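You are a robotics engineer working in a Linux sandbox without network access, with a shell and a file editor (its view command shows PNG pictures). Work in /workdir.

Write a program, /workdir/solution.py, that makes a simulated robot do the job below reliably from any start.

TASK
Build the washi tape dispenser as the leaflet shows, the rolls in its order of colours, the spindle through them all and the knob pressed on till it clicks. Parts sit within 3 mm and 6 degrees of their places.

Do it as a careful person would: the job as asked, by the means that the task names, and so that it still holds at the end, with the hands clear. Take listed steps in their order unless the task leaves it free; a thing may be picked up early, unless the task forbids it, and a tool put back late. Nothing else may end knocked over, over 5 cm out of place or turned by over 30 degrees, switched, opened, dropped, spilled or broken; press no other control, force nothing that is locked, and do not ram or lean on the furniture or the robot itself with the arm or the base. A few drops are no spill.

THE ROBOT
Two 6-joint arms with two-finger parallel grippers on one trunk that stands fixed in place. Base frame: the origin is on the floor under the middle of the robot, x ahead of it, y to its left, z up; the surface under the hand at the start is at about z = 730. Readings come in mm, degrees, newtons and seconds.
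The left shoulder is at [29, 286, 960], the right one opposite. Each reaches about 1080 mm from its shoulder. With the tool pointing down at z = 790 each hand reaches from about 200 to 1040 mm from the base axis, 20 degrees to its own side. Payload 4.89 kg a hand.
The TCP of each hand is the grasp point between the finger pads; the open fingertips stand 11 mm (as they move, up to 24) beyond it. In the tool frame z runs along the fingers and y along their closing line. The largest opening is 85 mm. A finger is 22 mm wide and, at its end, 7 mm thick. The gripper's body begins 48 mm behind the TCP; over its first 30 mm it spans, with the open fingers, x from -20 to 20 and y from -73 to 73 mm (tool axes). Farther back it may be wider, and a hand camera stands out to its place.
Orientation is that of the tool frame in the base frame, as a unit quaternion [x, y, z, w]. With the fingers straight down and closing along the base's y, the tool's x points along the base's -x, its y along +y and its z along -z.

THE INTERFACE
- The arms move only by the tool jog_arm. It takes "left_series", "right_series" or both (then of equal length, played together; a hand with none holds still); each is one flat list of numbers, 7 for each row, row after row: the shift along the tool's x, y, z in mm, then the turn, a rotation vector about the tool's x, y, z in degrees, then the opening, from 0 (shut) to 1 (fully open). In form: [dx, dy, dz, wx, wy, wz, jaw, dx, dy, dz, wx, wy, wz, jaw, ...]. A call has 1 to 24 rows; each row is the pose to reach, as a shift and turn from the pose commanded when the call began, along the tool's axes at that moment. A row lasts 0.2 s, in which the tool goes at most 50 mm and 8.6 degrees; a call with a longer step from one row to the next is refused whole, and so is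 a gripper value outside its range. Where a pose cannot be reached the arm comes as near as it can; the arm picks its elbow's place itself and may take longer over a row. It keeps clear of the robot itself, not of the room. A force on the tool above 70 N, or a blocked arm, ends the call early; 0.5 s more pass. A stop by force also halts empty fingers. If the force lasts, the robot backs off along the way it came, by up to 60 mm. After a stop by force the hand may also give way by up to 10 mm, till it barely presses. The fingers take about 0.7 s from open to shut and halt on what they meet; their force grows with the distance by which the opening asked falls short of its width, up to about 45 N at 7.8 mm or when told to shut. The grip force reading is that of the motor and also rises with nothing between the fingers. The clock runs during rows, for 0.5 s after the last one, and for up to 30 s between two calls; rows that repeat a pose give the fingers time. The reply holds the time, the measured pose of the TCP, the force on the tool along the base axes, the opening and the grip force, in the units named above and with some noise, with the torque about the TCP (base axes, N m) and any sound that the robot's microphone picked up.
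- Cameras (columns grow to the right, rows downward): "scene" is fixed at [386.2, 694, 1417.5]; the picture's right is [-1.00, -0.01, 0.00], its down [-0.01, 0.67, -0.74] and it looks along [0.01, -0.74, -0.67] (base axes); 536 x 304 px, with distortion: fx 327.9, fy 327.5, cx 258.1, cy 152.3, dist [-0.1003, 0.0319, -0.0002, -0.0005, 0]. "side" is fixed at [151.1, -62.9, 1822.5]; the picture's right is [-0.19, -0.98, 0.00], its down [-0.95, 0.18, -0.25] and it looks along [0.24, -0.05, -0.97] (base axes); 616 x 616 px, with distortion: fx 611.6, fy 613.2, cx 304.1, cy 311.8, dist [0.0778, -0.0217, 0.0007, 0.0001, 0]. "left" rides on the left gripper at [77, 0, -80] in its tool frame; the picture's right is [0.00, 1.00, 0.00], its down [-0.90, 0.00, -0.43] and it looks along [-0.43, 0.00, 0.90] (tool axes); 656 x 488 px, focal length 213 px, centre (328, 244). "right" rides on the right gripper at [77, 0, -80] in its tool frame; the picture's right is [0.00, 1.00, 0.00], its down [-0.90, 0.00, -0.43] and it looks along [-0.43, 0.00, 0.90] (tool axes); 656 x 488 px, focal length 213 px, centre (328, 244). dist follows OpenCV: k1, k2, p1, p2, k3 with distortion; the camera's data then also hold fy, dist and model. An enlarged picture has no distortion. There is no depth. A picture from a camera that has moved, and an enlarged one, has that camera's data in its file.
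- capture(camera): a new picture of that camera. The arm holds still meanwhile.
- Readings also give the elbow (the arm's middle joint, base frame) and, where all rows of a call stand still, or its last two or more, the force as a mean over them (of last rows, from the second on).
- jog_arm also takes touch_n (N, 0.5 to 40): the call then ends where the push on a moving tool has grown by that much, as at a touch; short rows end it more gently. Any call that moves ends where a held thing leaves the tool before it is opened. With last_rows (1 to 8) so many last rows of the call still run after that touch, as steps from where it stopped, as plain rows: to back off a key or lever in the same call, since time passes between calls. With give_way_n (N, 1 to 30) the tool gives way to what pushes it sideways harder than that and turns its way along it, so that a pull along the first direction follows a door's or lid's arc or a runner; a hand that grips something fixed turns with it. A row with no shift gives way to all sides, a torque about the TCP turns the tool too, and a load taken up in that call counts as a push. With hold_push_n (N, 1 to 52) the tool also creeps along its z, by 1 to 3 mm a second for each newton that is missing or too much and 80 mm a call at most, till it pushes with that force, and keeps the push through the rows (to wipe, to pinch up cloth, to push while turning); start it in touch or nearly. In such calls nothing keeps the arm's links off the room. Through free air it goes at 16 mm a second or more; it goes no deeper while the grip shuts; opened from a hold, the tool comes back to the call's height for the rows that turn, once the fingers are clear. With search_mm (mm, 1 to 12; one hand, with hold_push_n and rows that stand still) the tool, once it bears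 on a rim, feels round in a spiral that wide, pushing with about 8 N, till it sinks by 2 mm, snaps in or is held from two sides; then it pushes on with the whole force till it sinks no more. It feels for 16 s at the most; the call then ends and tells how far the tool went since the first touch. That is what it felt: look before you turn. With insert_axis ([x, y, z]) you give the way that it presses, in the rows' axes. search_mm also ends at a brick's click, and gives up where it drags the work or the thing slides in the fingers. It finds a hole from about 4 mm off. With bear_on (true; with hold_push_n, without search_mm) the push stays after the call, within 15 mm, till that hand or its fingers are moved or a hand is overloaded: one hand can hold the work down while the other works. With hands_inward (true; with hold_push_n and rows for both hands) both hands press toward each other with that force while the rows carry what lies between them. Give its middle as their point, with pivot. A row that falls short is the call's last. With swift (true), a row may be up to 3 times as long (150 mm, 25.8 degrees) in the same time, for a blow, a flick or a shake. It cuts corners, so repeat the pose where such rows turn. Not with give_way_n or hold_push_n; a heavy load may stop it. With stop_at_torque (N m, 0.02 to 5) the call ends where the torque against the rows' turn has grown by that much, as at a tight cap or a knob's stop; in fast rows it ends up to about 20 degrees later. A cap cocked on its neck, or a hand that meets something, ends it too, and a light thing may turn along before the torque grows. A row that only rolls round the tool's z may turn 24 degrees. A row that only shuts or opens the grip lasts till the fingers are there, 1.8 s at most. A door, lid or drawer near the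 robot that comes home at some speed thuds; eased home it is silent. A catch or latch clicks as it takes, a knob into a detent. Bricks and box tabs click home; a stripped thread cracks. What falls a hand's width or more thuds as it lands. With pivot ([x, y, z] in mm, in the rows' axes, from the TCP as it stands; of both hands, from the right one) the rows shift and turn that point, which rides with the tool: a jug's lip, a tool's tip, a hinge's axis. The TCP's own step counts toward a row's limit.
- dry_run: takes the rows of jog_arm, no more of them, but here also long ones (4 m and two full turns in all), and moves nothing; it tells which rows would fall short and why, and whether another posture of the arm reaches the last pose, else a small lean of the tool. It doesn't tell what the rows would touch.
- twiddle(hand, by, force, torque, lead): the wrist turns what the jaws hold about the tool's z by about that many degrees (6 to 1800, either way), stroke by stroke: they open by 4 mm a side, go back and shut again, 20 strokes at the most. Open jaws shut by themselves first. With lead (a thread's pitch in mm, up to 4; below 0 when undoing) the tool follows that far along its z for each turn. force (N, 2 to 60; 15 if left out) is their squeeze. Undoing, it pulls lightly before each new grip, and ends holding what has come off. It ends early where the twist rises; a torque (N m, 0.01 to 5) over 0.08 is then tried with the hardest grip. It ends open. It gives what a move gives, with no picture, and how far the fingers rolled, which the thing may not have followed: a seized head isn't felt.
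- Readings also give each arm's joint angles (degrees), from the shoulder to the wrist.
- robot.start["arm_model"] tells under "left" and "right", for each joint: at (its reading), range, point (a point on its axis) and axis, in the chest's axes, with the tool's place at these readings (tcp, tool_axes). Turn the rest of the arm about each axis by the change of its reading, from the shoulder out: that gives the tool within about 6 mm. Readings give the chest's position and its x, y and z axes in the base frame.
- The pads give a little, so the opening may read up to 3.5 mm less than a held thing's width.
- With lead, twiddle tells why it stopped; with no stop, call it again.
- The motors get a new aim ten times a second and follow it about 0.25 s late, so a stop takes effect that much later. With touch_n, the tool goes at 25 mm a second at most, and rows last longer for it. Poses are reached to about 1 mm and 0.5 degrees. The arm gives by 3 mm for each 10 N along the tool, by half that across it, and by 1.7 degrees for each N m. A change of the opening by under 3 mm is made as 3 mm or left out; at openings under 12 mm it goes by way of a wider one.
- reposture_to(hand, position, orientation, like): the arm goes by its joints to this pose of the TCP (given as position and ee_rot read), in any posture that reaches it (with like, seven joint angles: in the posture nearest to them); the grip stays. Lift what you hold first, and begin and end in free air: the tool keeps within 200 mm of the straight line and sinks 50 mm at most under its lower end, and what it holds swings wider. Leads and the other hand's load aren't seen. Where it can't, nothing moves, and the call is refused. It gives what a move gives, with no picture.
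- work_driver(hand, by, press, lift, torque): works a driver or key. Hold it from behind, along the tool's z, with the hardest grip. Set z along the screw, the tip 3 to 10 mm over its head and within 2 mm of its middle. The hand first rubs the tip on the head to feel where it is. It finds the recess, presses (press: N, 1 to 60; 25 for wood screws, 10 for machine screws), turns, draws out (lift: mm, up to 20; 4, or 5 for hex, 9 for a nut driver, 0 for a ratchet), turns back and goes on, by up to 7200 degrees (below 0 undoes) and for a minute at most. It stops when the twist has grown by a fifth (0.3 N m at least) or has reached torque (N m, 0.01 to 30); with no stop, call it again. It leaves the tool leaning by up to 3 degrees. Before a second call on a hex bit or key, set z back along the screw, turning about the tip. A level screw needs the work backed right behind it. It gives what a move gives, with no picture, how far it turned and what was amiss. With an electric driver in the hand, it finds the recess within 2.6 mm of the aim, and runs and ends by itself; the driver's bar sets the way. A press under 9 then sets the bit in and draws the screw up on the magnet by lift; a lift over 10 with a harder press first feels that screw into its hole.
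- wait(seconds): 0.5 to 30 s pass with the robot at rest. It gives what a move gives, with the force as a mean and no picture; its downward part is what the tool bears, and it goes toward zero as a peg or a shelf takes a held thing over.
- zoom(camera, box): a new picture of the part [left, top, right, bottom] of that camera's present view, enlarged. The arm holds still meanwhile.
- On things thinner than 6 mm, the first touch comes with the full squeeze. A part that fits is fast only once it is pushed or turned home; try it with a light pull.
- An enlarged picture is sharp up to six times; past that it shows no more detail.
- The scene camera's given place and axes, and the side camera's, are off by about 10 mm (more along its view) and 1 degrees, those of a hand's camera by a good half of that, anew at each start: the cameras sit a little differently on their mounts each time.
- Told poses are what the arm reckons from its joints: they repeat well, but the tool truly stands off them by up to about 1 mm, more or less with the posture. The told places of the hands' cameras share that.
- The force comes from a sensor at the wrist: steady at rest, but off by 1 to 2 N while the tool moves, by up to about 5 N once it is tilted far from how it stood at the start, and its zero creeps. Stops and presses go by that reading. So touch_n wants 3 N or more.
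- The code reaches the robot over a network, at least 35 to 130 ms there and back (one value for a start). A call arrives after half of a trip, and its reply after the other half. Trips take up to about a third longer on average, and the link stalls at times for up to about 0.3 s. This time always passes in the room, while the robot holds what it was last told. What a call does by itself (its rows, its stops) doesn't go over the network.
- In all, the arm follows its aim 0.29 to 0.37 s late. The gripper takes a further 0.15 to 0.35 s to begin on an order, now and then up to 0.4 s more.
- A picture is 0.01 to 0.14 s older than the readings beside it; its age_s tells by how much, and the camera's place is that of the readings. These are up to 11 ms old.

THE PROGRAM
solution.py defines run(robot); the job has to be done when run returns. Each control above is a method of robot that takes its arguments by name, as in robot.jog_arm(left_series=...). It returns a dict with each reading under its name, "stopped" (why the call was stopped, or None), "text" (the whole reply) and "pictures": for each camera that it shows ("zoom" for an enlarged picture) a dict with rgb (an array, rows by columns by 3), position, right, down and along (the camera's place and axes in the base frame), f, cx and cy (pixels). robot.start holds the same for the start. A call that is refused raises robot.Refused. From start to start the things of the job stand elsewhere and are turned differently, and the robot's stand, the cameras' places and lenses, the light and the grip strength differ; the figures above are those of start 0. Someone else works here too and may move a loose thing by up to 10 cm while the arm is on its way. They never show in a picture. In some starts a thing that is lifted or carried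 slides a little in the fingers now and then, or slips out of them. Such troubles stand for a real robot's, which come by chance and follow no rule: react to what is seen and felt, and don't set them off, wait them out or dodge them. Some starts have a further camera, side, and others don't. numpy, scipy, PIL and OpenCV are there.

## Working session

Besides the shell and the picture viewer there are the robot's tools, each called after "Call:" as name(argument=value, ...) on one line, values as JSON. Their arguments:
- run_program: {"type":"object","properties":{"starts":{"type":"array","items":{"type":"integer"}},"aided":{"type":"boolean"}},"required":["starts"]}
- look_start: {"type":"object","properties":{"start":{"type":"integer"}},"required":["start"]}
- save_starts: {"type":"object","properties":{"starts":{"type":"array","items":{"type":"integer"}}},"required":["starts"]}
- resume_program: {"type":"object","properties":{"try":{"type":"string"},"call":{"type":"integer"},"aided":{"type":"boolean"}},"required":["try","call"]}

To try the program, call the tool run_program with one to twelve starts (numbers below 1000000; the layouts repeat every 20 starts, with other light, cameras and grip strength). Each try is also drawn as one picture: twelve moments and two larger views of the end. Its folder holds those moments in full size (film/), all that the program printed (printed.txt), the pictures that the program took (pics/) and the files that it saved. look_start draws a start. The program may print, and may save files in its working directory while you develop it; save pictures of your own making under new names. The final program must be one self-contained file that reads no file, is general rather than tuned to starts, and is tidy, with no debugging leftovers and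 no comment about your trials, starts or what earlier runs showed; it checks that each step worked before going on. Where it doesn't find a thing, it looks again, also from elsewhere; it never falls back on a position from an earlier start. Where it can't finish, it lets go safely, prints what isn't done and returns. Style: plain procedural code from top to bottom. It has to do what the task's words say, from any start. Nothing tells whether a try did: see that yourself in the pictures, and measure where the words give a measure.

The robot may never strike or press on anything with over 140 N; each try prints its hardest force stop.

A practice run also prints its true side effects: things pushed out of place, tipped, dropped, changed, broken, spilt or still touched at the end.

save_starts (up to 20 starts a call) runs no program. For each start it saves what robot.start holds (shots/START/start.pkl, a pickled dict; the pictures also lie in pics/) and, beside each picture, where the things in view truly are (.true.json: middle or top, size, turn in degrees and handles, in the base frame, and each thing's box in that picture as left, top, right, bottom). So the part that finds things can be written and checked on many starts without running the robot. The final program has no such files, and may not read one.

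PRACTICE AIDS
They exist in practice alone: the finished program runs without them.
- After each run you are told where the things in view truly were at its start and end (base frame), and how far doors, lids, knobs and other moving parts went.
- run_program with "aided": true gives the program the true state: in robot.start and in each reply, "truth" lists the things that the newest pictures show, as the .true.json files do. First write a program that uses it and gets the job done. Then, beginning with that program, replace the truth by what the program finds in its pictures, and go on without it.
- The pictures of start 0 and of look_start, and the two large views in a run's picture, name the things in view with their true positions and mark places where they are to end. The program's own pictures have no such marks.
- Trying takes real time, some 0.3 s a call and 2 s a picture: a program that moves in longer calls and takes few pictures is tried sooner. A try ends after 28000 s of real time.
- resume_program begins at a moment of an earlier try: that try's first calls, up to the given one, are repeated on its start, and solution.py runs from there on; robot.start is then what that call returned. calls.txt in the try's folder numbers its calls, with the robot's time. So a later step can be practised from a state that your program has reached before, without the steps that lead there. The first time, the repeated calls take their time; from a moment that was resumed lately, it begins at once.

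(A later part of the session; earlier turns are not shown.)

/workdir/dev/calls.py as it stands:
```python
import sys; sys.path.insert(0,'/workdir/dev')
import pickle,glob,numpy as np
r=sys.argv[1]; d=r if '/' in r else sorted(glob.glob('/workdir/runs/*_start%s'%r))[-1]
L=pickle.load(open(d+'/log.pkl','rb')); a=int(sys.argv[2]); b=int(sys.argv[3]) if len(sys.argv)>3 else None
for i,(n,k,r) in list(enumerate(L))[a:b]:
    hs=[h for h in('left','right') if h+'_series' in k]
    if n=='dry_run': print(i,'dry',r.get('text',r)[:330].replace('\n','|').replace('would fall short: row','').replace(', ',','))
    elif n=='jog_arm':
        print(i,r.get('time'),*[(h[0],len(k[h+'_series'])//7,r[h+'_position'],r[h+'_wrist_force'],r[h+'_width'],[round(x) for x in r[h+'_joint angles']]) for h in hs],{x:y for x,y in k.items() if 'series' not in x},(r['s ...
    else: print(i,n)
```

Call:
run_program(starts=[0,1,2,5], aided=true)

```text
start 0: the program ran to its end; ended at 734 s after 528 calls; force stops 0; side effects: none; picture: runs/017_start0/film.png
truly, at the start (base frame, mm): white cheek middle [370.0, 100.0, 766.0], turned 0.0 degrees; white cheek middle [290.0, 100.0, 766.0], turned 0.0 degrees; pink washi roll middle [222.0, -333.0, 745.0], turned 62.0 degrees; orange washi roll middle [330.0, -347.0, 745.0], turned -132.0 degrees; yellow washi roll middle [267.0, -491.0, 745.0], turned 124.0 degrees; green washi roll middle [408.0, -489.0, 745.0], turned 144.0 degrees; teal washi roll middle [522.0, -363.0, 745.0], turned -1.0 degrees; blue washi roll middle [398.0, -284.0, 745.0], turned 2.0 degrees; purple washi roll middle [238.0, -405.0, 745.0], turned 24.0 degrees; wooden spindle middle [495.0, -116.0, 756.0], turned -81.0 degrees; gold front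 bar middle [250.0, 258.0, 744.0], turned -117.0 degrees; wooden back rail middle [505.0, 125.0, 751.0], turned -90.0 degrees; red end knob middle [368.0, 275.0, 746.0], turned 122.0 degrees; dispenser leaflet middle [714.0, -77.0, 863.0], turned -75.0 degrees; shut green tin middle [607.0, 375.0, 740.0], turned -85.0 degrees; shut purple tin middle [500.0, 380.0, 740.0], turned -78.0 degrees
truly, at the end (base frame, mm): white cheek middle [365.0, -197.0, 774.0], turned 90.0 degrees; white cheek middle [365.0, -44.0, 774.0], turned 90.0 degrees; pink washi roll middle [365.0, -63.0, 779.0], turned 0.0 degrees; orange washi roll middle [365.0, -81.0, 779.0], turned 180.0 degrees; yellow washi roll middle [365.0, -101.0, 779.0], turned 180.0 degrees; green washi roll middle [365.0, -120.0, 779.0], turned 180.0 degrees; teal washi roll middle [365.0, -139.0, 779.0], turned 0.0 degrees; blue washi roll middle [365.0, -159.0, 779.0], turned 0.0 degrees; purple washi roll middle [365.0, -179.0, 779.0], turned 0.0 degrees; wooden spindle middle [365.0, -124.0, 779.0], turned 180.0 degrees; gold front bar middle [332.0, -121.0, 792.0], turned -90.0 degrees; wooden back rail middle [398.0, -120.0, 792.0], turned -90.0 degrees; red end knob middle [365.0, -32.0, 779.0], turned 0.0 degrees; shut purple tin middle [500.0, 380.0, 740.0], turned -78.0 degrees; red ribbon reel middle [500.0, -620.0, 739.0], turned -90.0 degrees; blue ribbon reel middle [595.0, -615.0, 739.0], turned -90.0 degrees
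solution.py:1275: RuntimeWarning: invalid value encountered in arccos
  slant = np.degrees(np.arccos(abs(load[hand][1][2, 2])))
442 s: the right arm cannot reach the place of the blue
442 s: the right arm cannot reach the place of the blue
The dispenser is built.
end 734.0

start 1: the program ran to its end; ended at 452 s after 316 calls; force stops 0; side effects: none; picture: runs/017_start1/film.png
truly, at the start (base frame, mm): white cheek middle [820.0, 250.0, 766.0], turned 0.0 degrees; white cheek middle [740.0, 250.0, 766.0], turned 0.0 degrees; pink washi roll middle [710.0, 56.0, 745.0], turned 5.0 degrees; orange washi roll middle [666.0, -325.0, 743.0], turned 116.0 degrees; yellow washi roll middle [870.0, -363.0, 745.0], turned 102.0 degrees; green washi roll middle [726.0, -19.0, 745.0], turned 15.0 degrees; teal washi roll middle [763.0, -121.0, 745.0], turned 131.0 degrees; blue washi roll middle [668.0, -134.0, 744.0], turned -9.0 degrees; purple washi roll middle [893.0, -288.0, 745.0], turned -7.0 degrees; wooden spindle middle [945.0, 34.0, 756.0], turned -86.0 degrees; gold front bar middle [938.0, 229.0, 751.0], turned 125.0 degrees; wooden back rail middle [773.0, 417.0, 744.0], turned -98.0 degrees; red end knob middle [681.0, 126.0, 746.0], turned 161.0 degrees
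truly, at the end (base frame, mm): white cheek middle [815.0, -46.0, 774.0], turned 90.0 degrees; white cheek middle [815.0, 107.0, 774.0], turned 90.0 degrees; pink washi roll middle [834.0, -149.0, 745.0], turned -42.0 degrees; orange washi roll middle [666.0, -325.0, 743.0], turned 116.0 degrees; yellow washi roll middle [870.0, -363.0, 745.0], turned 102.0 degrees; green washi roll middle [726.0, -19.0, 745.0], turned 15.0 degrees; teal washi roll middle [763.0, -121.0, 745.0], turned 131.0 degrees; blue washi roll middle [668.0, -134.0, 744.0], turned -9.0 degrees; purple washi roll middle [893.0, -288.0, 745.0], turned -7.0 degrees; wooden spindle middle [945.0, 34.0, 756.0], turned -86.0 degrees; gold front bar middle [938.0, 229.0, 751.0], turned 125.0 degrees; wooden back rail middle [773.0, 417.0, 744.0], turned -98.0 degrees; red end knob middle [681.0, 126.0, 746.0], turned 161.0 degrees; red ribbon reel middle [950.0, -470.0, 739.0], turned -90.0 degrees; shut purple tin middle [950.0, 530.0, 740.0], turned -78.0 degrees; white ribbon reel middle [1002.0, -532.0, 739.0], turned -90.0 degrees
solution.py:1275: RuntimeWarning: invalid value encountered in arccos
  slant = np.degrees(np.arccos(abs(load[hand][1][2, 2])))
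222 s: the right arm cannot reach the place of the pink
222 s: the right arm cannot reach the place of the pink
245 s: the right arm cannot reach the place of the pink
267 s: the right arm cannot reach the place of the pink
290 s: the right arm cannot reach the place of the pink
312 s: the right arm cannot reach the place of the pink
333 s: the right arm cannot reach the place of the pink
354 s: the right arm cannot reach the place of the pink
375 s: the right arm cannot reach the place of the pink
398 s: the right arm cannot reach the place of the pink
419 s: the right arm cannot reach the place of the pink
441 s: the right arm cannot reach the place of the pink
Not done: pink, orange, yellow, green, teal, blue, purple, spindle, knob, rail, bar
end 452.0

start 2: the program ran to its end; ended at 931 s after 451 calls; force stops 0; side effects: none; picture: runs/017_start2/film.png
truly, at the start (base frame, mm): white cheek middle [520.0, 250.0, 766.0], turned 0.0 degrees; white cheek middle [440.0, 250.0, 766.0], turned 0.0 degrees; pink washi roll middle [404.0, -18.0, 745.0], turned 49.0 degrees; orange washi roll middle [626.0, -362.0, 745.0], turned -39.0 degrees; yellow washi roll middle [541.0, -180.0, 745.0], turned -130.0 degrees; green washi roll middle [537.0, -115.0, 745.0], turned 2.0 degrees; teal washi roll middle [572.0, -286.0, 745.0], turned -99.0 degrees; blue washi roll middle [662.0, -104.0, 745.0], turned 2.0 degrees; purple washi roll middle [364.0, -160.0, 743.0], turned -151.0 degrees; wooden spindle middle [645.0, 34.0, 756.0], turned -88.0 degrees; gold front bar middle [544.0, 443.0, 739.0], turned 177.0 degrees; wooden back rail middle [669.0, 368.0, 748.0], turned -96.0 degrees; red end knob middle [395.0, 354.0, 746.0], turned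 23.0 degrees; red ribbon reel middle [650.0, -470.0, 739.0], turned -90.0 degrees; dispenser base middle [515.0, 30.0, 752.0], turned -90.0 degrees; green project board middle [535.0, 30.0, 738.0], turned -90.0 degrees
truly, at the end (base frame, mm): white cheek middle [527.0, -43.0, 774.0], turned 91.0 degrees; white cheek middle [523.0, 110.0, 774.0], turned 91.0 degrees; pink washi roll middle [524.0, 92.0, 779.0], turned 1.0 degrees; orange washi roll middle [525.0, 73.0, 779.0], turned 1.0 degrees; yellow washi roll middle [414.0, 11.0, 745.0], turned -146.0 degrees; green washi roll middle [549.0, -111.0, 745.0], turned 3.0 degrees; teal washi roll middle [590.0, -278.0, 745.0], turned -97.0 degrees; blue washi roll middle [674.0, -98.0, 745.0], turned 3.0 degrees; purple washi roll middle [370.0, -159.0, 742.0], turned -151.0 degrees; wooden spindle middle [656.0, 39.0, 756.0], turned 1.0 degrees; gold front bar middle [544.0, 446.0, 739.0], turned 179.0 degrees; wooden back rail middle [671.0, 375.0, 749.0], turned -95.0 degrees; red end knob middle [398.0, 355.0, 746.0], turned 24.0 degrees; shut purple tin middle [650.0, 530.0, 740.0], turned -78.0 degrees; red ribbon reel middle [650.0, -470.0, 739.0], turned -90.0 degrees; white ribbon reel middle [702.0, -532.0, 739.0], turned -90.0 degrees
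solution.py:1275: RuntimeWarning: invalid value encountered in arccos
  slant = np.degrees(np.arccos(abs(load[hand][1][2, 2])))
306 s: the right arm was stopped on its way
308 s: the right arm was stopped on its way
365 s: the right arm was stopped on its way
427 s: the right arm was stopped on its way
485 s: the right arm was stopped on its way
542 s: the right arm was stopped on its way
603 s: the right arm was stopped on its way
661 s: the right arm was stopped on its way
722 s: the right arm was stopped on its way
780 s: the right arm was stopped on its way
840 s: the right arm was stopped on its way
898 s: the right arm was stopped on its way
Not done: yellow, green, teal, blue, purple, spindle, knob, rail, bar
end 930.6

start 5: the program ran to its end; ended at 9362 s after 1075 calls; force stops 11, the hardest at 178 N; side effects: none; picture: runs/017_start5/film.png
truly, at the start (base frame, mm): white cheek middle [420.0, 250.0, 766.0], turned 0.0 degrees; white cheek middle [340.0, 250.0, 766.0], turned 0.0 degrees; pink washi roll middle [557.0, -110.0, 745.0], turned -179.0 degrees; orange washi roll middle [450.0, -223.0, 745.0], turned -78.0 degrees; yellow washi roll middle [282.0, -378.0, 743.0], turned 11.0 degrees; green washi roll middle [489.0, -326.0, 745.0], turned 109.0 degrees; teal washi roll middle [418.0, -111.0, 745.0], turned -72.0 degrees; blue washi roll middle [569.0, -312.0, 745.0], turned 178.0 degrees; purple washi roll middle [330.0, -277.0, 745.0], turned -8.0 degrees; wooden spindle middle [545.0, 34.0, 756.0], turned -86.0 degrees; gold front bar middle [522.0, 355.0, 744.0], turned 168.0 degrees; wooden back rail middle [359.0, 422.0, 744.0], turned -5.0 degrees; red end knob middle [311.0, 122.0, 746.0], turned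 180.0 degrees; dispenser leaflet middle [753.0, 11.0, 863.0], turned -98.0 degrees; shut green tin middle [657.0, 525.0, 740.0], turned -85.0 degrees; shut purple tin middle [550.0, 530.0, 740.0], turned -78.0 degrees
truly, at the end (base frame, mm): white cheek middle [416.0, -45.0, 774.0], turned 90.0 degrees; white cheek middle [416.0, 108.0, 774.0], turned 90.0 degrees; pink washi roll middle [416.0, 89.0, 779.0], turned 180.0 degrees; orange washi roll middle [416.0, 71.0, 779.0], turned 0.0 degrees; yellow washi roll middle [416.0, 51.0, 779.0], turned 0.0 degrees; green washi roll middle [416.0, 32.0, 779.0], turned 180.0 degrees; teal washi roll middle [416.0, 13.0, 779.0], turned 180.0 degrees; blue washi roll middle [416.0, -7.0, 779.0], turned 180.0 degrees; purple washi roll middle [313.0, -33.0, 745.0], turned -5.0 degrees; wooden spindle middle [545.0, 35.0, 756.0], turned 0.0 degrees; gold front bar middle [522.0, 356.0, 744.0], turned 168.0 degrees; wooden back rail middle [359.0, 423.0, 744.0], turned -5.0 degrees; red end knob middle [311.0, 123.0, 746.0], turned 180.0 degrees; shut purple tin middle [550.0, 530.0, 740.0], turned -78.0 degrees; red ribbon reel middle [550.0, -470.0, 739.0], turned -90.0 degrees; blue ribbon reel middle [645.0, -465.0, 739.0], turned -90.0 degrees
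solution.py:1275: RuntimeWarning: invalid value encountered in arccos
  slant = np.degrees(np.arccos(abs(load[hand][1][2, 2])))
156 s: the pink is no longer where it was
360 s: the green does not go into its place
1492 s: the purple cannot be made out in the fingers
1494 s: the purple cannot be made out in the fingers
1494 s: there is no free spot for the purple
9067 s: the right arm was stopped
9120 s: the right arm was stopped on its way
9149 s: the right arm was stopped on its way
9177 s: the right arm was stopped on its way
9205 s: the right arm was stopped on its way
9233 s: the right arm was stopped on its way
9262 s: the right arm was stopped on its way
9290 s: the right arm was stopped on its way
9318 s: the right arm was stopped on its way
9348 s: the right arm was stopped on its way
Not done: purple, spindle, knob, rail, bar
end 9362.3
```

```bash
cd /workdir; echo; grep -n -A14 'confirm blue' runs/017_start0/trace.txt | head -32 | cut -c1-170; echo ====1; grep -A22 'confirm pink' runs/017_start1/trace.txt | head -24| cut -c1-170;  echo ====2; grep -A16 'confirm yellow' runs/017_start2/trace.txt | head -24| cut -c1-250
```

```text
88:  confirm blue 0.92 [ 397.6 -283.6  745.6] tilt 0 [-0.4  0.4  0.6] t431 v55 c311
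89-  hover blue 0.91 [ 397.5 -283.7  745.9] tilt 0 [-0.5  0.3  0.9] t434 v56 c314
90-  took blue right 41.4 [ 0.1 -0.1  0.  -0.2  0.1  0. ]
91-442 s: the right arm cannot reach the place of the blue
92-442 s: the right arm cannot reach the place of the blue
93:  confirm blue 0.91 [ 385.9 -299.8  745.9] tilt 0 [-0.1  0.2  0.9] t452 v57 c329
94-  hover blue 0.89 [ 385.8 -299.6  745.8] tilt 0 [-0.2  0.4  0.8] t454 v58 c332
95-  took blue right 41.4 [ 0.7 -0.1 -0.3  0.3  0.2 -0. ]
96-  held blue 0.90 [-0.  -0.3 -0. ] [ 0.3 -0.5 17.4] [ 0.7  0.  16.2]
97-  meet [0.8 0.2 0.4] 0.7
98-  held blue 0.89 [ 0.   1.1 -0. ] [ 0.7  0.7 14.8] [ 2.3  0.2 13.7]
99-  base [ 0.4 -0.7  0.5 -0.   0.  -0.1] 0.80
100-  lower blue 0 [ 0.2 -0.1 -2. ] [0.6 0.4 0.5]
101:  confirm blue 0.73 [ 366.4 -158.9  779.5] tilt 86 [ 1.4 -0.9  0.5] t496 v62 c362
102-  seated? blue [ 0.1 -0.2  0. ] [-2.9 -2.1  0. ]
103-  confirm purple 0.82 [ 237.7 -404.8  745.7] tilt 0 [-0.3  0.2  0.7] t504 v63 c367
104-  hover purple 0.94 [ 238.  -404.7  746.2] tilt 0 [0.  0.3 1.2] t507 v64 c370
105-  took purple right 41.4 [-0.1  0.3  0.2  0.2  0.1  0. ]
106-  held purple 0.94 [ 0.  -0.5  0. ] [-0.9 -0.6 21.9] [-0.1  0.  20.6]
107-  meet [0.7 0.1 0.5] 1.0
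108-  held purple 0.84 [-0.   0.8 -0. ] [ 0.7  0.4 14.4] [ 2.2  0.4 13. ]
109-  base [ 0.2 -1.   0.4 -0.   0.  -0.1] 0.83
110-  lower purple 0 [-0.5  0.4  5.8] [ 0.3  0.2 -0.5]
111-  held purple 0.82 [0.  1.5 0.1] [ 0.7  0.7 14.5] [ 0.7  0.4 14.4]
112-  base [ 0.2 -1.1  0.3 -0.   0.  -0.1] 0.88
113-  lower purple 0.6 [-0.6  0.4  5.6] [0.9 0.3 0.1]
114-  held purple 0.82 [-0.   0.9  0. ] [ 0.6  0.3 14.5] [ 0.7  0.7 14.5]
115-  base [ 0.1 -1.2  0.3 -0.  -0.  -0.1] 0.84
====1
  confirm pink 0.82 [710.2  56.5 745.5] tilt 0 [0.2 0.5 0.5] t210 v27 c129
  hover pink 0.81 [710.3  56.6 745.6] tilt 0 [0.3 0.6 0.6] t212 v28 c132
  took pink right 42.0 [-0.1  0.1 -0.  -0.1 -0.  -0. ]
222 s: the right arm cannot reach the place of the pink
222 s: the right arm cannot reach the place of the pink
  confirm pink 0.92 [ 834.8 -149.5  745.6] tilt 0 [0.8 0.5 0.6] t234 v29 c147
  hover pink 0.87 [ 834.8 -149.3  745.3] tilt 0 [0.8 0.7 0.3] t237 v30 c150
  took pink right 42.0 [ 0.2 -0.4  0.3  0.   0.  -0.2]
245 s: the right arm cannot reach the place of the pink
  confirm pink 0.92 [ 833.9 -149.3  745.5] tilt 0 [-0.1 -0.3  0.5] t256 v31 c164
  hover pink 0.89 [ 833.9 -149.3  745.5] tilt 0 [-0.1 -0.3  0.5] t258 v32 c167
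  took pink right 42.0 [ 0.   0.3  1.   0.  -0.   0.2]
267 s: the right arm cannot reach the place of the pink
  confirm pink 0.83 [ 834.4 -149.6  745.5] tilt 0 [0.4 0.4 0.5] t278 v33 c181
  hover pink 0.77 [ 834.3 -149.4  745. ] tilt 0 [0.3 0.6 0. ] t280 v34 c184
  took pink right 42.0 [-0.   0.1  0.6  0.2 -0.   0.2]
290 s: the right arm cannot reach the place of the pink
  confirm pink 0.89 [ 834.7 -149.7  745.4] tilt 0 [0.7 0.3 0.4] t300 v35 c198
  hover pink 0.86 [ 834.6 -149.6  745.2] tilt 0 [0.6 0.4 0.2] t303 v36 c201
  took pink right 42.0 [ 0.2  0.1  0.4 -0.1  0.2  0. ]
312 s: the right arm cannot reach the place of the pink
  confirm pink 0.91 [ 834.3 -149.6  745. ] tilt 0 [0.3 0.4 0. ] t322 v37 c215
  hover pink 0.89 [ 834.3 -149.6  745.4] tilt 0 [0.3 0.4 0.4] t325 v38 c218
  took pink right 41.6 [ 0.1  0.1 -0.1  0.3 -0.   0.1]
====2
  confirm yellow 0.97 [ 541.  -180.4  745.7] tilt 0 [ 0.  -0.4  0.7] t273 v35 c180
  hover yellow 0.91 [ 541.  -180.5  745.6] tilt 0 [ 0.  -0.5  0.6] t276 v36 c183
  took yellow right 42.0 [-0.9  0.1  0.5 -0.   0.2  0.2]
   >> call 194 ['the right forearm leant on something, up to 29 N', 'stops so far: 1', 'stopped in row 11 (right hand): the arm was blocked; the commanded pose is now the measured one']
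306 s: the right arm was stopped on its way
   >> call 196 ['the right forearm leant on something, up to 70 N', 'stops so far: 2', 'stopped in row 5 (right hand): the arm was blocked (forearm on something outside); the commanded pose is now the measured one']
308 s: the right arm was stopped on its way
   >> call 198 ['stops so far: 2']
   >> call 199 ['stops so far: 2']
   >> call 200 ['stops so far: 2']
   >> call 201 ['stops so far: 2']
   >> call 202 ['stops so far: 2']
   >> call 203 ['stops so far: 2']
   >> call 204 ['stops so far: 2']
   >> call 206 ['stops so far: 2']
  confirm yellow 0.98 [414.4   9.7 745.4] tilt 0 [ 0.4 -0.3  0.4] t335 v37 c207
   >> call 209 ['stops so far: 2']
  hover yellow 0.90 [414.3   9.6 745.5] tilt 0 [ 0.3 -0.4  0.5] t338 v38 c210
   >> call 212 ['stops so far: 2']
   >> call 213 ['stops so far: 2']
   >> call 214 ['stops so far: 2']
  took yellow right 42.0 [-0.6  0.4 -0.1  0.2  0.2  0.2]
   >> call 215 ['stops so far: 2']
   >> call 217 ['stops so far: 2']
```

```bash
cd /workdir; grep -A48 'confirm green' runs/017_start5/trace.txt | grep -v '^  base\|held' | head -30| cut -c1-200; echo ...; grep -A70 'confirm purple' runs/017_start5/trace.txt | head -50| cut -c1-250
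```

```text
  confirm green 0.94 [ 489.6 -325.6  745.7] tilt 0 [0.6 0.4 0.7] t315 v43 c224
  hover green 0.87 [ 489.5 -325.7  745.4] tilt 0 [0.5 0.3 0.4] t317 v44 c227
  took green right 40.7 [ 0.3  0.2  0.5 -0.1 -0.  -0. ]
  lower green 0 [ 0.2 -0.2 43.8] [-2.4  2.1  0.8]
  lower green 0.6 [ 0.2  0.2 43. ] [-2.2  2.7  0.1]
  lower green -0.6 [ 0.6  0.3 43.8] [-1.8  2.5 -0.2]
  lower green 1.2 [ 0.5 -0.4 43.1] [-1.4  3.2  2.2]
  lower green -1.2 [ 0.   0.3 43.2] [-2.3  2.4  3.8]
  lower green 1.8 [ 0.2  0.2 42.6] [-2.2  2.2  1. ]
  lower green -1.8 [-0.1  0.2 43.8] [-1.9  2.9 -0.2]
360 s: the green does not go into its place
  meet [-3.  -0.9  1.1] 1.1
  lower green 0 [ 0.3  0.  -1.6] [ 1.  -0.1  0.5]
  confirm green 0.57 [414.7  28.2 775.2] tilt 85 [-0.3 -2.8 -3.8] t397 v55 c288
  seated? green [ 0.3 -1.8 -4. ] [-5.1 -1.9 -0. ]
  confirm teal 0.87 [ 418.4 -110.6  746.6] tilt 2 [0.4 0.4 1.6] t404 v56 c293
  hover teal 0.83 [ 418.4 -110.6  746.2] tilt 2 [0.4 0.4 1.2] t407 v57 c296
  took teal right 40.7 [-0.  -0.2  1.  -0.2  0.   0.2]
  meet [-2.5 -0.4  0.9] 1.3
  lower teal 0 [ 0.5 -0.3 -2. ] [0.6 0.6 0.6]
  confirm teal 0.70 [414.4  11.1 777.3] tilt 90 [-0.6 -0.9 -1.7] t448 v61 c326
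  seated? teal [ 0.1  0.4 -1.9] [ 0.1  0.1 -0. ]
  confirm blue 0.92 [ 569.5 -311.7  745.6] tilt 0 [0.5 0.3 0.6] t455 v62 c331
  hover blue 0.93 [ 569.5 -311.7  745.7] tilt 0 [0.5 0.3 0.7] t457 v63 c334
  took blue right 41.6 [ 0.  -0.1  0.5 -0.  -0.   0.1]
  meet [-2.4 -0.5  1. ] 0.9
  lower blue 0 [ 0.1 -0.2  6. ] [0.7 0.4 0.5]
  lower blue 0.6 [ 0.4 -0.   5.4] [0.2 0.2 0.6]
  lower blue -0.6 [-0.2  0.2  5.2] [0.3 0.3 0.8]
  lower blue 1.2 [-0.2 -0.   4.8] [0.6 0.6 0.7]
...
  confirm purple 0.90 [ 330.3 -277.   746.1] tilt 0 [0.3 0.  1.1] t540 v72 c393
  hover purple 0.87 [ 330.3 -276.9  746. ] tilt 0 [0.3 0.1 1. ] t543 v73 c396
  took purple right 40.7 [ 0.6 -0.   0.3 -0.3 -0.   0.1]
1492 s: the purple cannot be made out in the fingers
1494 s: the purple cannot be made out in the fingers
1494 s: there is no free spot for the purple
  held purple 0.37 [ 0.1 -0.8 -0. ] [ 0.2 -0.1 16.2] [ 0.6  0.  16.8]
  base [ 0.2 -0.2 -0.1  0.  -0.   0.1] 0.35
   >> call 896 ['stops so far: 1, the hardest at 178 N', 'stopped in row 4 (right hand): the force on the tool passed its limit at 178 N (the readings are from after the stop); the commanded pose is now the m']
  lower purple 0 [  0.4 -19.3  53.8] [-2.7 12.1 -0.9]
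   >> call 897 ['stops so far: 2, the hardest at 178 N', 'stopped in row 1 (right hand): the force on the tool passed its limit at 170 N (the readings are from after the stop); the commanded pose is now the m']
9067 s: the right arm was stopped
   >> call 899 ['stops so far: 2, the hardest at 178 N']
   >> call 900 ['stops so far: 2, the hardest at 178 N']
   >> call 901 ['stops so far: 2, the hardest at 178 N']
   >> call 902 ['stops so far: 2, the hardest at 178 N']
   >> call 903 ['stops so far: 2, the hardest at 178 N']
   >> call 904 ['stops so far: 2, the hardest at 178 N']
   >> call 905 ['stops so far: 2, the hardest at 178 N']
   >> call 906 ['stops so far: 2, the hardest at 178 N']
   >> call 907 ['stops so far: 2, the hardest at 178 N']
   >> call 908 ['stops so far: 2, the hardest at 178 N']
   >> call 910 ['stops so far: 2, the hardest at 178 N']
  confirm purple 0.91 [ 436.6 -151.5  745.4] tilt 0 [0.6 0.5 0.4] t9106 v77 c911
   >> call 913 ['stops so far: 2, the hardest at 178 N']
  hover purple 0.86 [ 436.8 -151.6  745.2] tilt 0 [0.8 0.4 0.2] t9108 v78 c914
   >> call 916 ['stops so far: 2, the hardest at 178 N']
   >> call 917 ['stops so far: 2, the hardest at 178 N']
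   >> call 918 ['stops so far: 2, the hardest at 178 N']
  took purple right 40.7 [-0.1 -0.5  0.2  0.1  0.2  0.1]
   >> call 919 ['stops so far: 2, the hardest at 178 N']
   >> call 921 ['stops so far: 3, the hardest at 178 N', 'stopped in row 16 (right hand): the force on the tool passed its limit at 151 N (the readings are from after the stop); the commanded pose is now the ']
9120 s: the right arm was stopped on its way
   >> call 923 ['stops so far: 3, the hardest at 178 N']
   >> call 924 ['stops so far: 3, the hardest at 178 N']
   >> call 925 ['stops so far: 3, the hardest at 178 N']
   >> call 926 ['stops so far: 3, the hardest at 178 N']
   >> call 928 ['stops so far: 3, the hardest at 178 N']
  confirm purple 0.94 [313.7 -31.7 745.7] tilt 1 [0.7 0.3 0.7] t9133 v79 c929
   >> call 931 ['stops so far: 3, the hardest at 178 N']
  hover purple 0.87 [313.6 -31.7 745.7] tilt 1 [0.6 0.3 0.7] t9135 v80 c932
   >> call 934 ['stops so far: 3, the hardest at 178 N']
   >> call 935 ['stops so far: 3, the hardest at 178 N']
   >> call 936 ['stops so far: 3, the hardest at 178 N']
  took purple right 40.7 [-0.5 -0.   0.1 -0.1 -0.   0.2]
   >> call 937 ['stops so far: 3, the hardest at 178 N']
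   >> call 939 ['stops so far: 3, the hardest at 178 N']
   >> call 940 ['stops so far: 4, the hardest at 178 N', 'stopped in row 1 (right hand): the force on the tool passed its limit at 165 N (the readings are from after the stop); the commanded pose is now the m']
9149 s: the right arm was stopped on its way
   >> call 942 ['stops so far: 4, the hardest at 178 N']
```

```bash
cd /workdir; for s in 0 1 2 5; do d=runs/017_start$s; stat -c '%y %n' $d/solution.py $d/trace.txt $d/log.pkl $d/film.png| cut -c12-19,36-; ls -l --time-style=full-iso $d/pics | sed -n '2p;$p' | cut -c30-; done; python3 dev/calls.py 2 186 200 | cut -c1-220; echo; python3 dev/calls.py 5 400 412 | cut -c1-220; nproc; uptime
```

```text
16:04:16 runs/017_start0/solution.py
16:18:19 runs/017_start0/trace.txt
16:18:19 runs/017_start0/log.pkl
00:00:00 runs/017_start0/film.png
93 1970-01-01 00:00:00.000000000 +0000 000_left.json
65 1970-01-01 00:00:00.000000000 +0000 572_zoom.png
16:04:16 runs/017_start1/solution.py
16:11:49 runs/017_start1/trace.txt
16:11:49 runs/017_start1/log.pkl
00:00:00 runs/017_start1/film.png
94 1970-01-01 00:00:00.000000000 +0000 000_left.json
67 1970-01-01 00:00:00.000000000 +0000 339_zoom.png
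16:04:17 runs/017_start2/solution.py
16:22:20 runs/017_start2/trace.txt
16:22:20 runs/017_start2/log.pkl
00:00:00 runs/017_start2/film.png
90 1970-01-01 00:00:00.000000000 +0000 000_left.json
53 1970-01-01 00:00:00.000000000 +0000 479_zoom.png
16:04:16 runs/017_start5/solution.py
21:01:15 runs/017_start5/trace.txt
21:01:15 runs/017_start5/log.pkl
00:00:00 runs/017_start5/film.png
94 1970-01-01 00:00:00.000000000 +0000 000_left.json
36 1970-01-01 00:00:00.000000000 +0000 985_zoom.png
186 280.8 ('r', 12, [540.2, -180.7, 762.3], [0.2, 0.9, 0.8], 56.0, [12, 29, 0, 118, 147, 90, 4]) {'touch_n': 5} 
187 282.3 ('r', 1, [540.2, -180.8, 762.6], [0.2, 1.0, 1.0], 42.0, [12, 29, 0, 118, 147, 90, 4]) {} 
188 283.7 ('r', 3, [540.6, -181.0, 792.2], [0.0, 0.3, -0.3], 42.0, [12, 25, 0, 117, 143, 90, 4]) {} 
189 dry every row is in reach
190 289.0 ('r', 20, [536.2, -140.4, 943.1], [0.1, -0.3, 0.6], 42.0, [9, 10, 0, 112, 125, 73, 4]) {} 
191 293.7 ('r', 20, [529.8, -87.5, 943.9], [1.2, -0.8, -1.3], 42.0, [5, 12, 0, 118, 134, 51, 3]) {} 
192 298.4 ('r', 20, [522.7, -37.1, 943.5], [1.9, -1.0, -0.6], 42.0, [5, 19, 0, 124, 152, 29, 2]) {} 
193 303.2 ('r', 20, [516.9, 14.9, 943.0], [3.1, -1.5, -1.6], 42.0, [8, 41, 0, 120, 205, 11, 0]) {} 
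194 305.9 ('r', 12, [514.9, 32.0, 908.7], [2.6, -1.6, -1.2], 42.0, [9, 59, 0, 103, 253, 9, 1]) {} stopped in row 11 (right hand): the arm was blocked; the commanded pos
195 dry every row is in reach
196 307.6 ('r', 6, [513.0, 32.6, 906.6], [2.4, -2.1, -1.5], 42.0, [9, 59, 0, 104, 253, 10, 1]) {} stopped in row 5 (right hand): the arm was blocked (forearm on somethi
197 dry every row is in reach
198 313.0 ('r', 20, [486.9, 26.9, 926.1], [1.5, -1.5, -0.5], 42.0, [12, 28, 0, 126, 179, 27, 11]) {} 
199 317.8 ('r', 20, [458.8, 19.8, 926.9], [1.6, -0.6, -0.3], 42.0, [19, 15, 0, 123, 153, 52, 21]) {} 

400 549.7 ('r', 1, [331.0, -276.8, 762.8], [0.3, -0.2, 0.1], 40.7, [2, 9, 0, 154, 163, 90, 0]) {} 
401 551.0 ('r', 3, [330.7, -276.9, 792.2], [0.4, -0.1, -0.7], 40.7, [2, 0, 0, 153, 153, 90, 0]) {} 
402 dry every row is in reach
403 569.2 ('r', 20, [330.7, -275.9, 874.4], [-0.1, -0.5, 0.1], 40.7, [2, -17, 0, 147, 129, 90, -1]) {} 
404 573.9 ('r', 20, [331.6, -275.0, 875.6], [0.5, -0.5, -0.4], 40.7, [2, -17, 0, 146, 129, 89, -2]) {} 
405 578.6 ('r', 20, [331.4, -272.9, 875.4], [0.4, -0.2, 0.0], 40.7, [2, -17, 0, 146, 129, 89, -3]) {} 
406 583.2 ('r', 20, [332.5, -272.1, 875.6], [0.3, -0.9, 0.1], 40.7, [2, -17, 0, 146, 129, 88, -4]) {} 
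407 587.9 ('r', 20, [332.4, -271.1, 874.2], [0.9, -0.3, 0.4], 40.7, [1, -17, 0, 147, 129, 88, -5]) {} 
408 592.6 ('r', 20, [333.4, -270.5, 875.4], [0.3, -0.1, 0.5], 40.7, [1, -17, 0, 146, 129, 88, -5]) {} 
409 597.2 ('r', 20, [334.4, -268.6, 875.0], [0.5, -0.4, -0.3], 40.7, [1, -17, 0, 147, 129, 87, -6]) {} 
410 601.9 ('r', 20, [334.2, -267.7, 874.9], [0.2, 0.2, 0.3], 40.7, [1, -17, 0, 147, 129, 86, -8]) {} 
411 606.6 ('r', 20, [334.1, -266.8, 875.0], [0.4, 0.0, -0.3], 40.7, [1, -17, 0, 147, 129, 86, -8]) {} 
2
 21:04:52 up  9:39,  0 users,  load average: 0.01, 0.11, 0.29
```

```bash
cd /workdir
grep -v '>> call' runs/017_start5/trace.txt | sed -n '1,62p' | cut -c1-130 | grep -v survey; echo; grep 'lower\|searched' runs/017_start0/trace.txt | cut -c1-70; grep -A60 'confirm spindle' runs/017_start0/trace.txt | grep -v 'press\|lower' | cut -c1-130
```

```text
cal right 4 True [415.4  30.3 738.    0.    0.   -0. ] [-3.5  0.5 -7.9  0.2  0.2  0.3]
cal left 4 True [414.2  29.8 738.    0.    0.    0. ] [ 0.2  0.9 -3.7 -0.1 -0.  -0.6]
  confirm left cheek 0.79 [339.5 249.7 771.4] tilt 0 [-0.5 -0.3  5.4] t94 v13 c50
  hover left cheek 0.97 [339.6 249.7 771.3] tilt 0 [-0.4 -0.3  5.3] t97 v14 c53
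  took left cheek left 8.0 [-0.1 -0.2  0.2  0.1  0.2  0.3]
  held left cheek 0.83 [ 0.1  0.3 -0.1] [ 0.3 -0.1 28.6] [-0.1  0.  28.7]
  base [-0.1  0.3  0.4 -0.  -0.  -0. ] 0.81
  lower left cheek 0 [ 0.3 -0.2  0.1] [0.6 0.3 0.7]
  confirm left cheek 0.96 [414.2 106.5 779.4] tilt 1 [-0.8 -0.5  5.4] t119 v16 c70
  seated? left cheek [ 0.1 -0.   0. ] [-0.5  0.1  0.3]
  confirm right cheek 0.94 [419.2 249.7 771.5] tilt 0 [-0.8 -0.3  5.5] t121 v17 c73
  hover right cheek 0.95 [419.3 249.7 771.2] tilt 0 [-0.7 -0.3  5.2] t125 v18 c76
  took right cheek left 8.0 [-0.1 -0.4 -0.6  0.1  0.1 -0.3]
  held right cheek 0.80 [ 0.1  0.1 -0.2] [-0.  -0.2 27.9] [-0.1  0.  27.9]
  base [ 0.1  0.1  0.1  0.  -0.   0.1] 0.80
  lower right cheek 0 [ 0.5  0.  -0. ] [0.8 0.5 0.8]
  confirm right cheek 0.92 [414.5 -46.8 779. ] tilt 0 [-0.5  0.2  5. ] t147 v20 c93
  seated? right cheek [ 0.2 -0.1 -0. ] [-0.3  0.2  0.1]
  confirm pink 0.92 [ 557.6 -109.5  745.5] tilt 0 [0.6 0.5 0.5] t153 v21 c98
  hover pink 0.26 [ 557.6 -109.5  745.6] tilt 0 [ 6.6  2.5 -0.4] t156 v22 c101
156 s: the pink is no longer where it was
  confirm pink 0.00 [ 558.9 -109.8  745.6] tilt 0 [78.9 26.2  0.6] t159 v23 c104
  confirm pink 0.84 [ 480.4 -136.1  745.5] tilt 0 [ 0.4 -0.1  0.5] t164 v25 c110
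  hover pink 0.89 [ 480.4 -135.9  745.6] tilt 0 [0.4 0.1 0.6] t167 v26 c113
  took pink right 41.2 [-0.1  0.   0.2 -0.  -0.1 -0.1]
  held pink 0.71 [ 0.  -0.4  0. ] [-1.1 -0.5 17.9] [-0.1  0.  16.7]
  meet [-2.  -0.1  0.4] 0.8
  held pink 0.81 [-0.   1.1  0.1] [ 0.5  0.4 14.8] [ 2.4 -0.2 13.4]
  base [ 0.4 -0.   0.3 -0.   0.  -0. ] 0.66
  lower pink 0 [ 0.2 -0.4 -1.9] [ 0.5 -0.2  0.8]
  confirm pink 0.53 [414.3  87.2 777.4] tilt 90 [-0.7 -0.8 -1.6] t207 v30 c143
  seated? pink [-0.2  0.2 -2. ] [ 0.4 -0.1 -0. ]
  confirm orange 0.94 [ 450.5 -222.9  745.6] tilt 0 [0.5 0.1 0.6] t214 v31 c148
  hover orange 0.92 [ 450.5 -222.8  745.6] tilt 0 [0.5 0.2 0.6] t216 v32 c151
  took orange right 40.7 [-0.   0.1  0.2  0.1  0.1 -0.2]
  held orange 0.87 [ 0.1 -0.3 -0. ] [-1.  -0.3 17.8] [-0.   0.  16.7]
  meet [-2.  -0.3  0.6] 0.9
  held orange 0.87 [-0.   1.1  0. ] [ 0.3  0.6 15.8] [ 1.8  0.1 14. ]
  base [ 0.5  0.4  0.1 -0.   0.   0. ] 0.72
  lower orange 0 [ 0.3 -0.1 -1.7] [0.9 0.2 0.8]
  confirm orange 0.71 [414.4  68.6 777.3] tilt 90 [-0.6 -1.4 -1.7] t257 v36 c181
  seated? orange [-0.1  0.3 -1.8] [ 0.4  0.2 -0. ]
  confirm yellow 0.93 [ 282.1 -378.5  742.5] tilt 14 [ 0.1 -0.5 -0.5] t263 v37 c186
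  hover yellow 0.94 [ 282.1 -378.5  742.8] tilt 14 [ 0.1 -0.5 -0.2] t266 v38 c189
  took yellow right 41.2 [ 0.4 -0.   0.4  0.   0.  -0.3]
  held yellow 0.91 [ 0.  -0.8  0. ] [-1.2 -0.4 19.5] [ 0.4 -0.  18.5]
  meet [-1.5 -0.4  0.8] 0.7
  held yellow 0.86 [-0.   1.3  0. ] [ 0.6  0.2 15. ] [ 2.3  0.1 13.4]
  base [0.3 0.2 0.3 0.  0.  0. ] 0.85

  lower left cheek 0 [-0.1 -0.   8.7] [1.1 0.  0. ]
  searched left cheek [ 0.5  0.3 -0. ] [0.4 0.1 0.3]
  lower right cheek 0 [-0.1 -0.6  0.3] [0.1 0.6 0.8]
  lower pink 0 [ 0.1 -0.5 -1.5] [-0.5 -0.3 -0.2]
  lower orange 0 [-0.  -0.1 -1.9] [-0.2  0.   0.1]
  lower yellow 0 [ 0.2  0.1 -1.9] [1.  0.9 0.3]
  lower green 0 [ 0.3 -0.3 -1.3] [0.4 0.4 0.4]
  lower teal 0 [-0.2  0.  -1.9] [ 0.8 -0.1  0.2]
  lower blue 0 [ 0.2 -0.1 -2. ] [0.6 0.4 0.5]
  lower purple 0 [-0.5  0.4  5.8] [ 0.3  0.2 -0.5]
  lower purple 0.6 [-0.6  0.4  5.6] [0.9 0.3 0.1]
  lower purple -0.6 [-0.2 -0.3 -1.7] [1.4 0.3 0.4]
  lower rail 0 [-0.   0.5 -0.4] [ 1.2  0.5 -0.4]
  lower bar 0 [-0.3 -0.1 -0.7] [0.7 0.1 0.7]
  confirm spindle 0.81 [ 494.5 -116.8  756.9] tilt 90 [-0.5 -0.8  0.9] t577 v71 c417
  hover spindle 0.84 [ 494.6 -116.8  756.5] tilt 90 [-0.4 -0.8  0.5] t583 v72 c421
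  took spindle right 24.1 [-0.6  0.  -0.1  0.2 -0.1 -0.1]
  held spindle 0.95 [-0.   0.2  0.1] [58.6 -0.2 31.6] [58.4  0.  31.7]
  base [-0.1  0.1  0.4 -0.  -0.  -0.2] 0.38
  fed 0.0 [ 0.1 -0.5  0.1]
  pushed 0.0 [-0.1 -1.   0.8]
  confirm spindle 0.76 [ 365.3 -124.1  778.9] tilt 90 [ 0.3 -1.1 -0.1] t615 v74 c441
  seated? spindle [-0.5 -0.9  0. ] [-0.   0.4  0. ]
  confirm knob 0.97 [368.8 275.3 745.9] tilt 0 [ 0.8  0.3 -0.1] t620 v75 c446
  hover knob 0.86 [368.7 275.3 744.9] tilt 1 [ 0.7  0.3 -1.1] t624 v76 c449
  took knob left 33.7 [-0.2  0.1  1.  -0.2 -0.2 -0. ]
  pushed 0.0 [ 0.  -0.6  0.5]
  held knob 0.88 [-0.   0.5  0. ] [-4.9 -0.1 19. ] [-3.2  0.  20.5]
  base [ 0.2  0.1 -0.1 -0.   0.  -0.2] 0.79
  knob on 0 0 1.0 [-0.1  1.   0. ] [ 3.1  1.2 -1.8]
   >> call 469 ['heard: snap']
  confirm knob 0.93 [366.7 -32.7 778.5] tilt 91 [ 0.7 -0.7 -0.5] t669 v78 c478
  seated? knob [ 0.2 -0.5  0.1] [ 1.3  0.1 -0. ]
  confirm rail 0.85 [505.8 124.3 749.4] tilt 2 [ 0.8 -0.7 -1.6] t672 v79 c481
  hover rail 0.83 [505.8 124.5 749.3] tilt 2 [ 0.8 -0.5 -1.7] t674 v80 c484
  took rail left 10.0 [-0.7 -0.3 -0.1 -0.1  0.1  0. ]
  bar width 10.0
  held rail 0.69 [-0.   1.  -0.1] [-1.5 -0.4 20.8] [-0.7  0.  21.4]
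  base [ 0.4  0.   0.6 -0.   0.  -0.1] 0.67
  confirm rail 0.79 [ 399.4 -119.2  791.7] tilt 2 [ 1.4  0.8 -0.3] t699 v82 c502
  seated? rail [ 0.1  0.5 -0.8] [ 0.2 -2.2  0.1]
  confirm bar 0.93 [250.9 258.4 743.8] tilt 0 [ 0.9  0.4 -0.2] t703 v83 c505
  hover bar 0.87 [250.9 258.2 743.7] tilt 0 [ 0.9  0.2 -0.3] t707 v84 c508
  took bar left 10.0 [-0.   0.6 -0.3 -0.  -0.  -0.4]
  bar width 10.0
  held bar 0.89 [ 0.1 -0.5 -0.1] [14.3  0.5 26.8] [14.4 -0.  26. ]
  base [-0.1 -0.4 -0.  -0.  -0.  -0.1] 0.55
  confirm bar 0.88 [ 332.7 -120.8  791.2] tilt 0 [ 0.7  0.2 -0.8] t730 v86 c526
  seated? bar [-0.2 -0.7 -0.8] [ 0.1  0.3 -0.1]
The dispenser is built.
end 734.0
```

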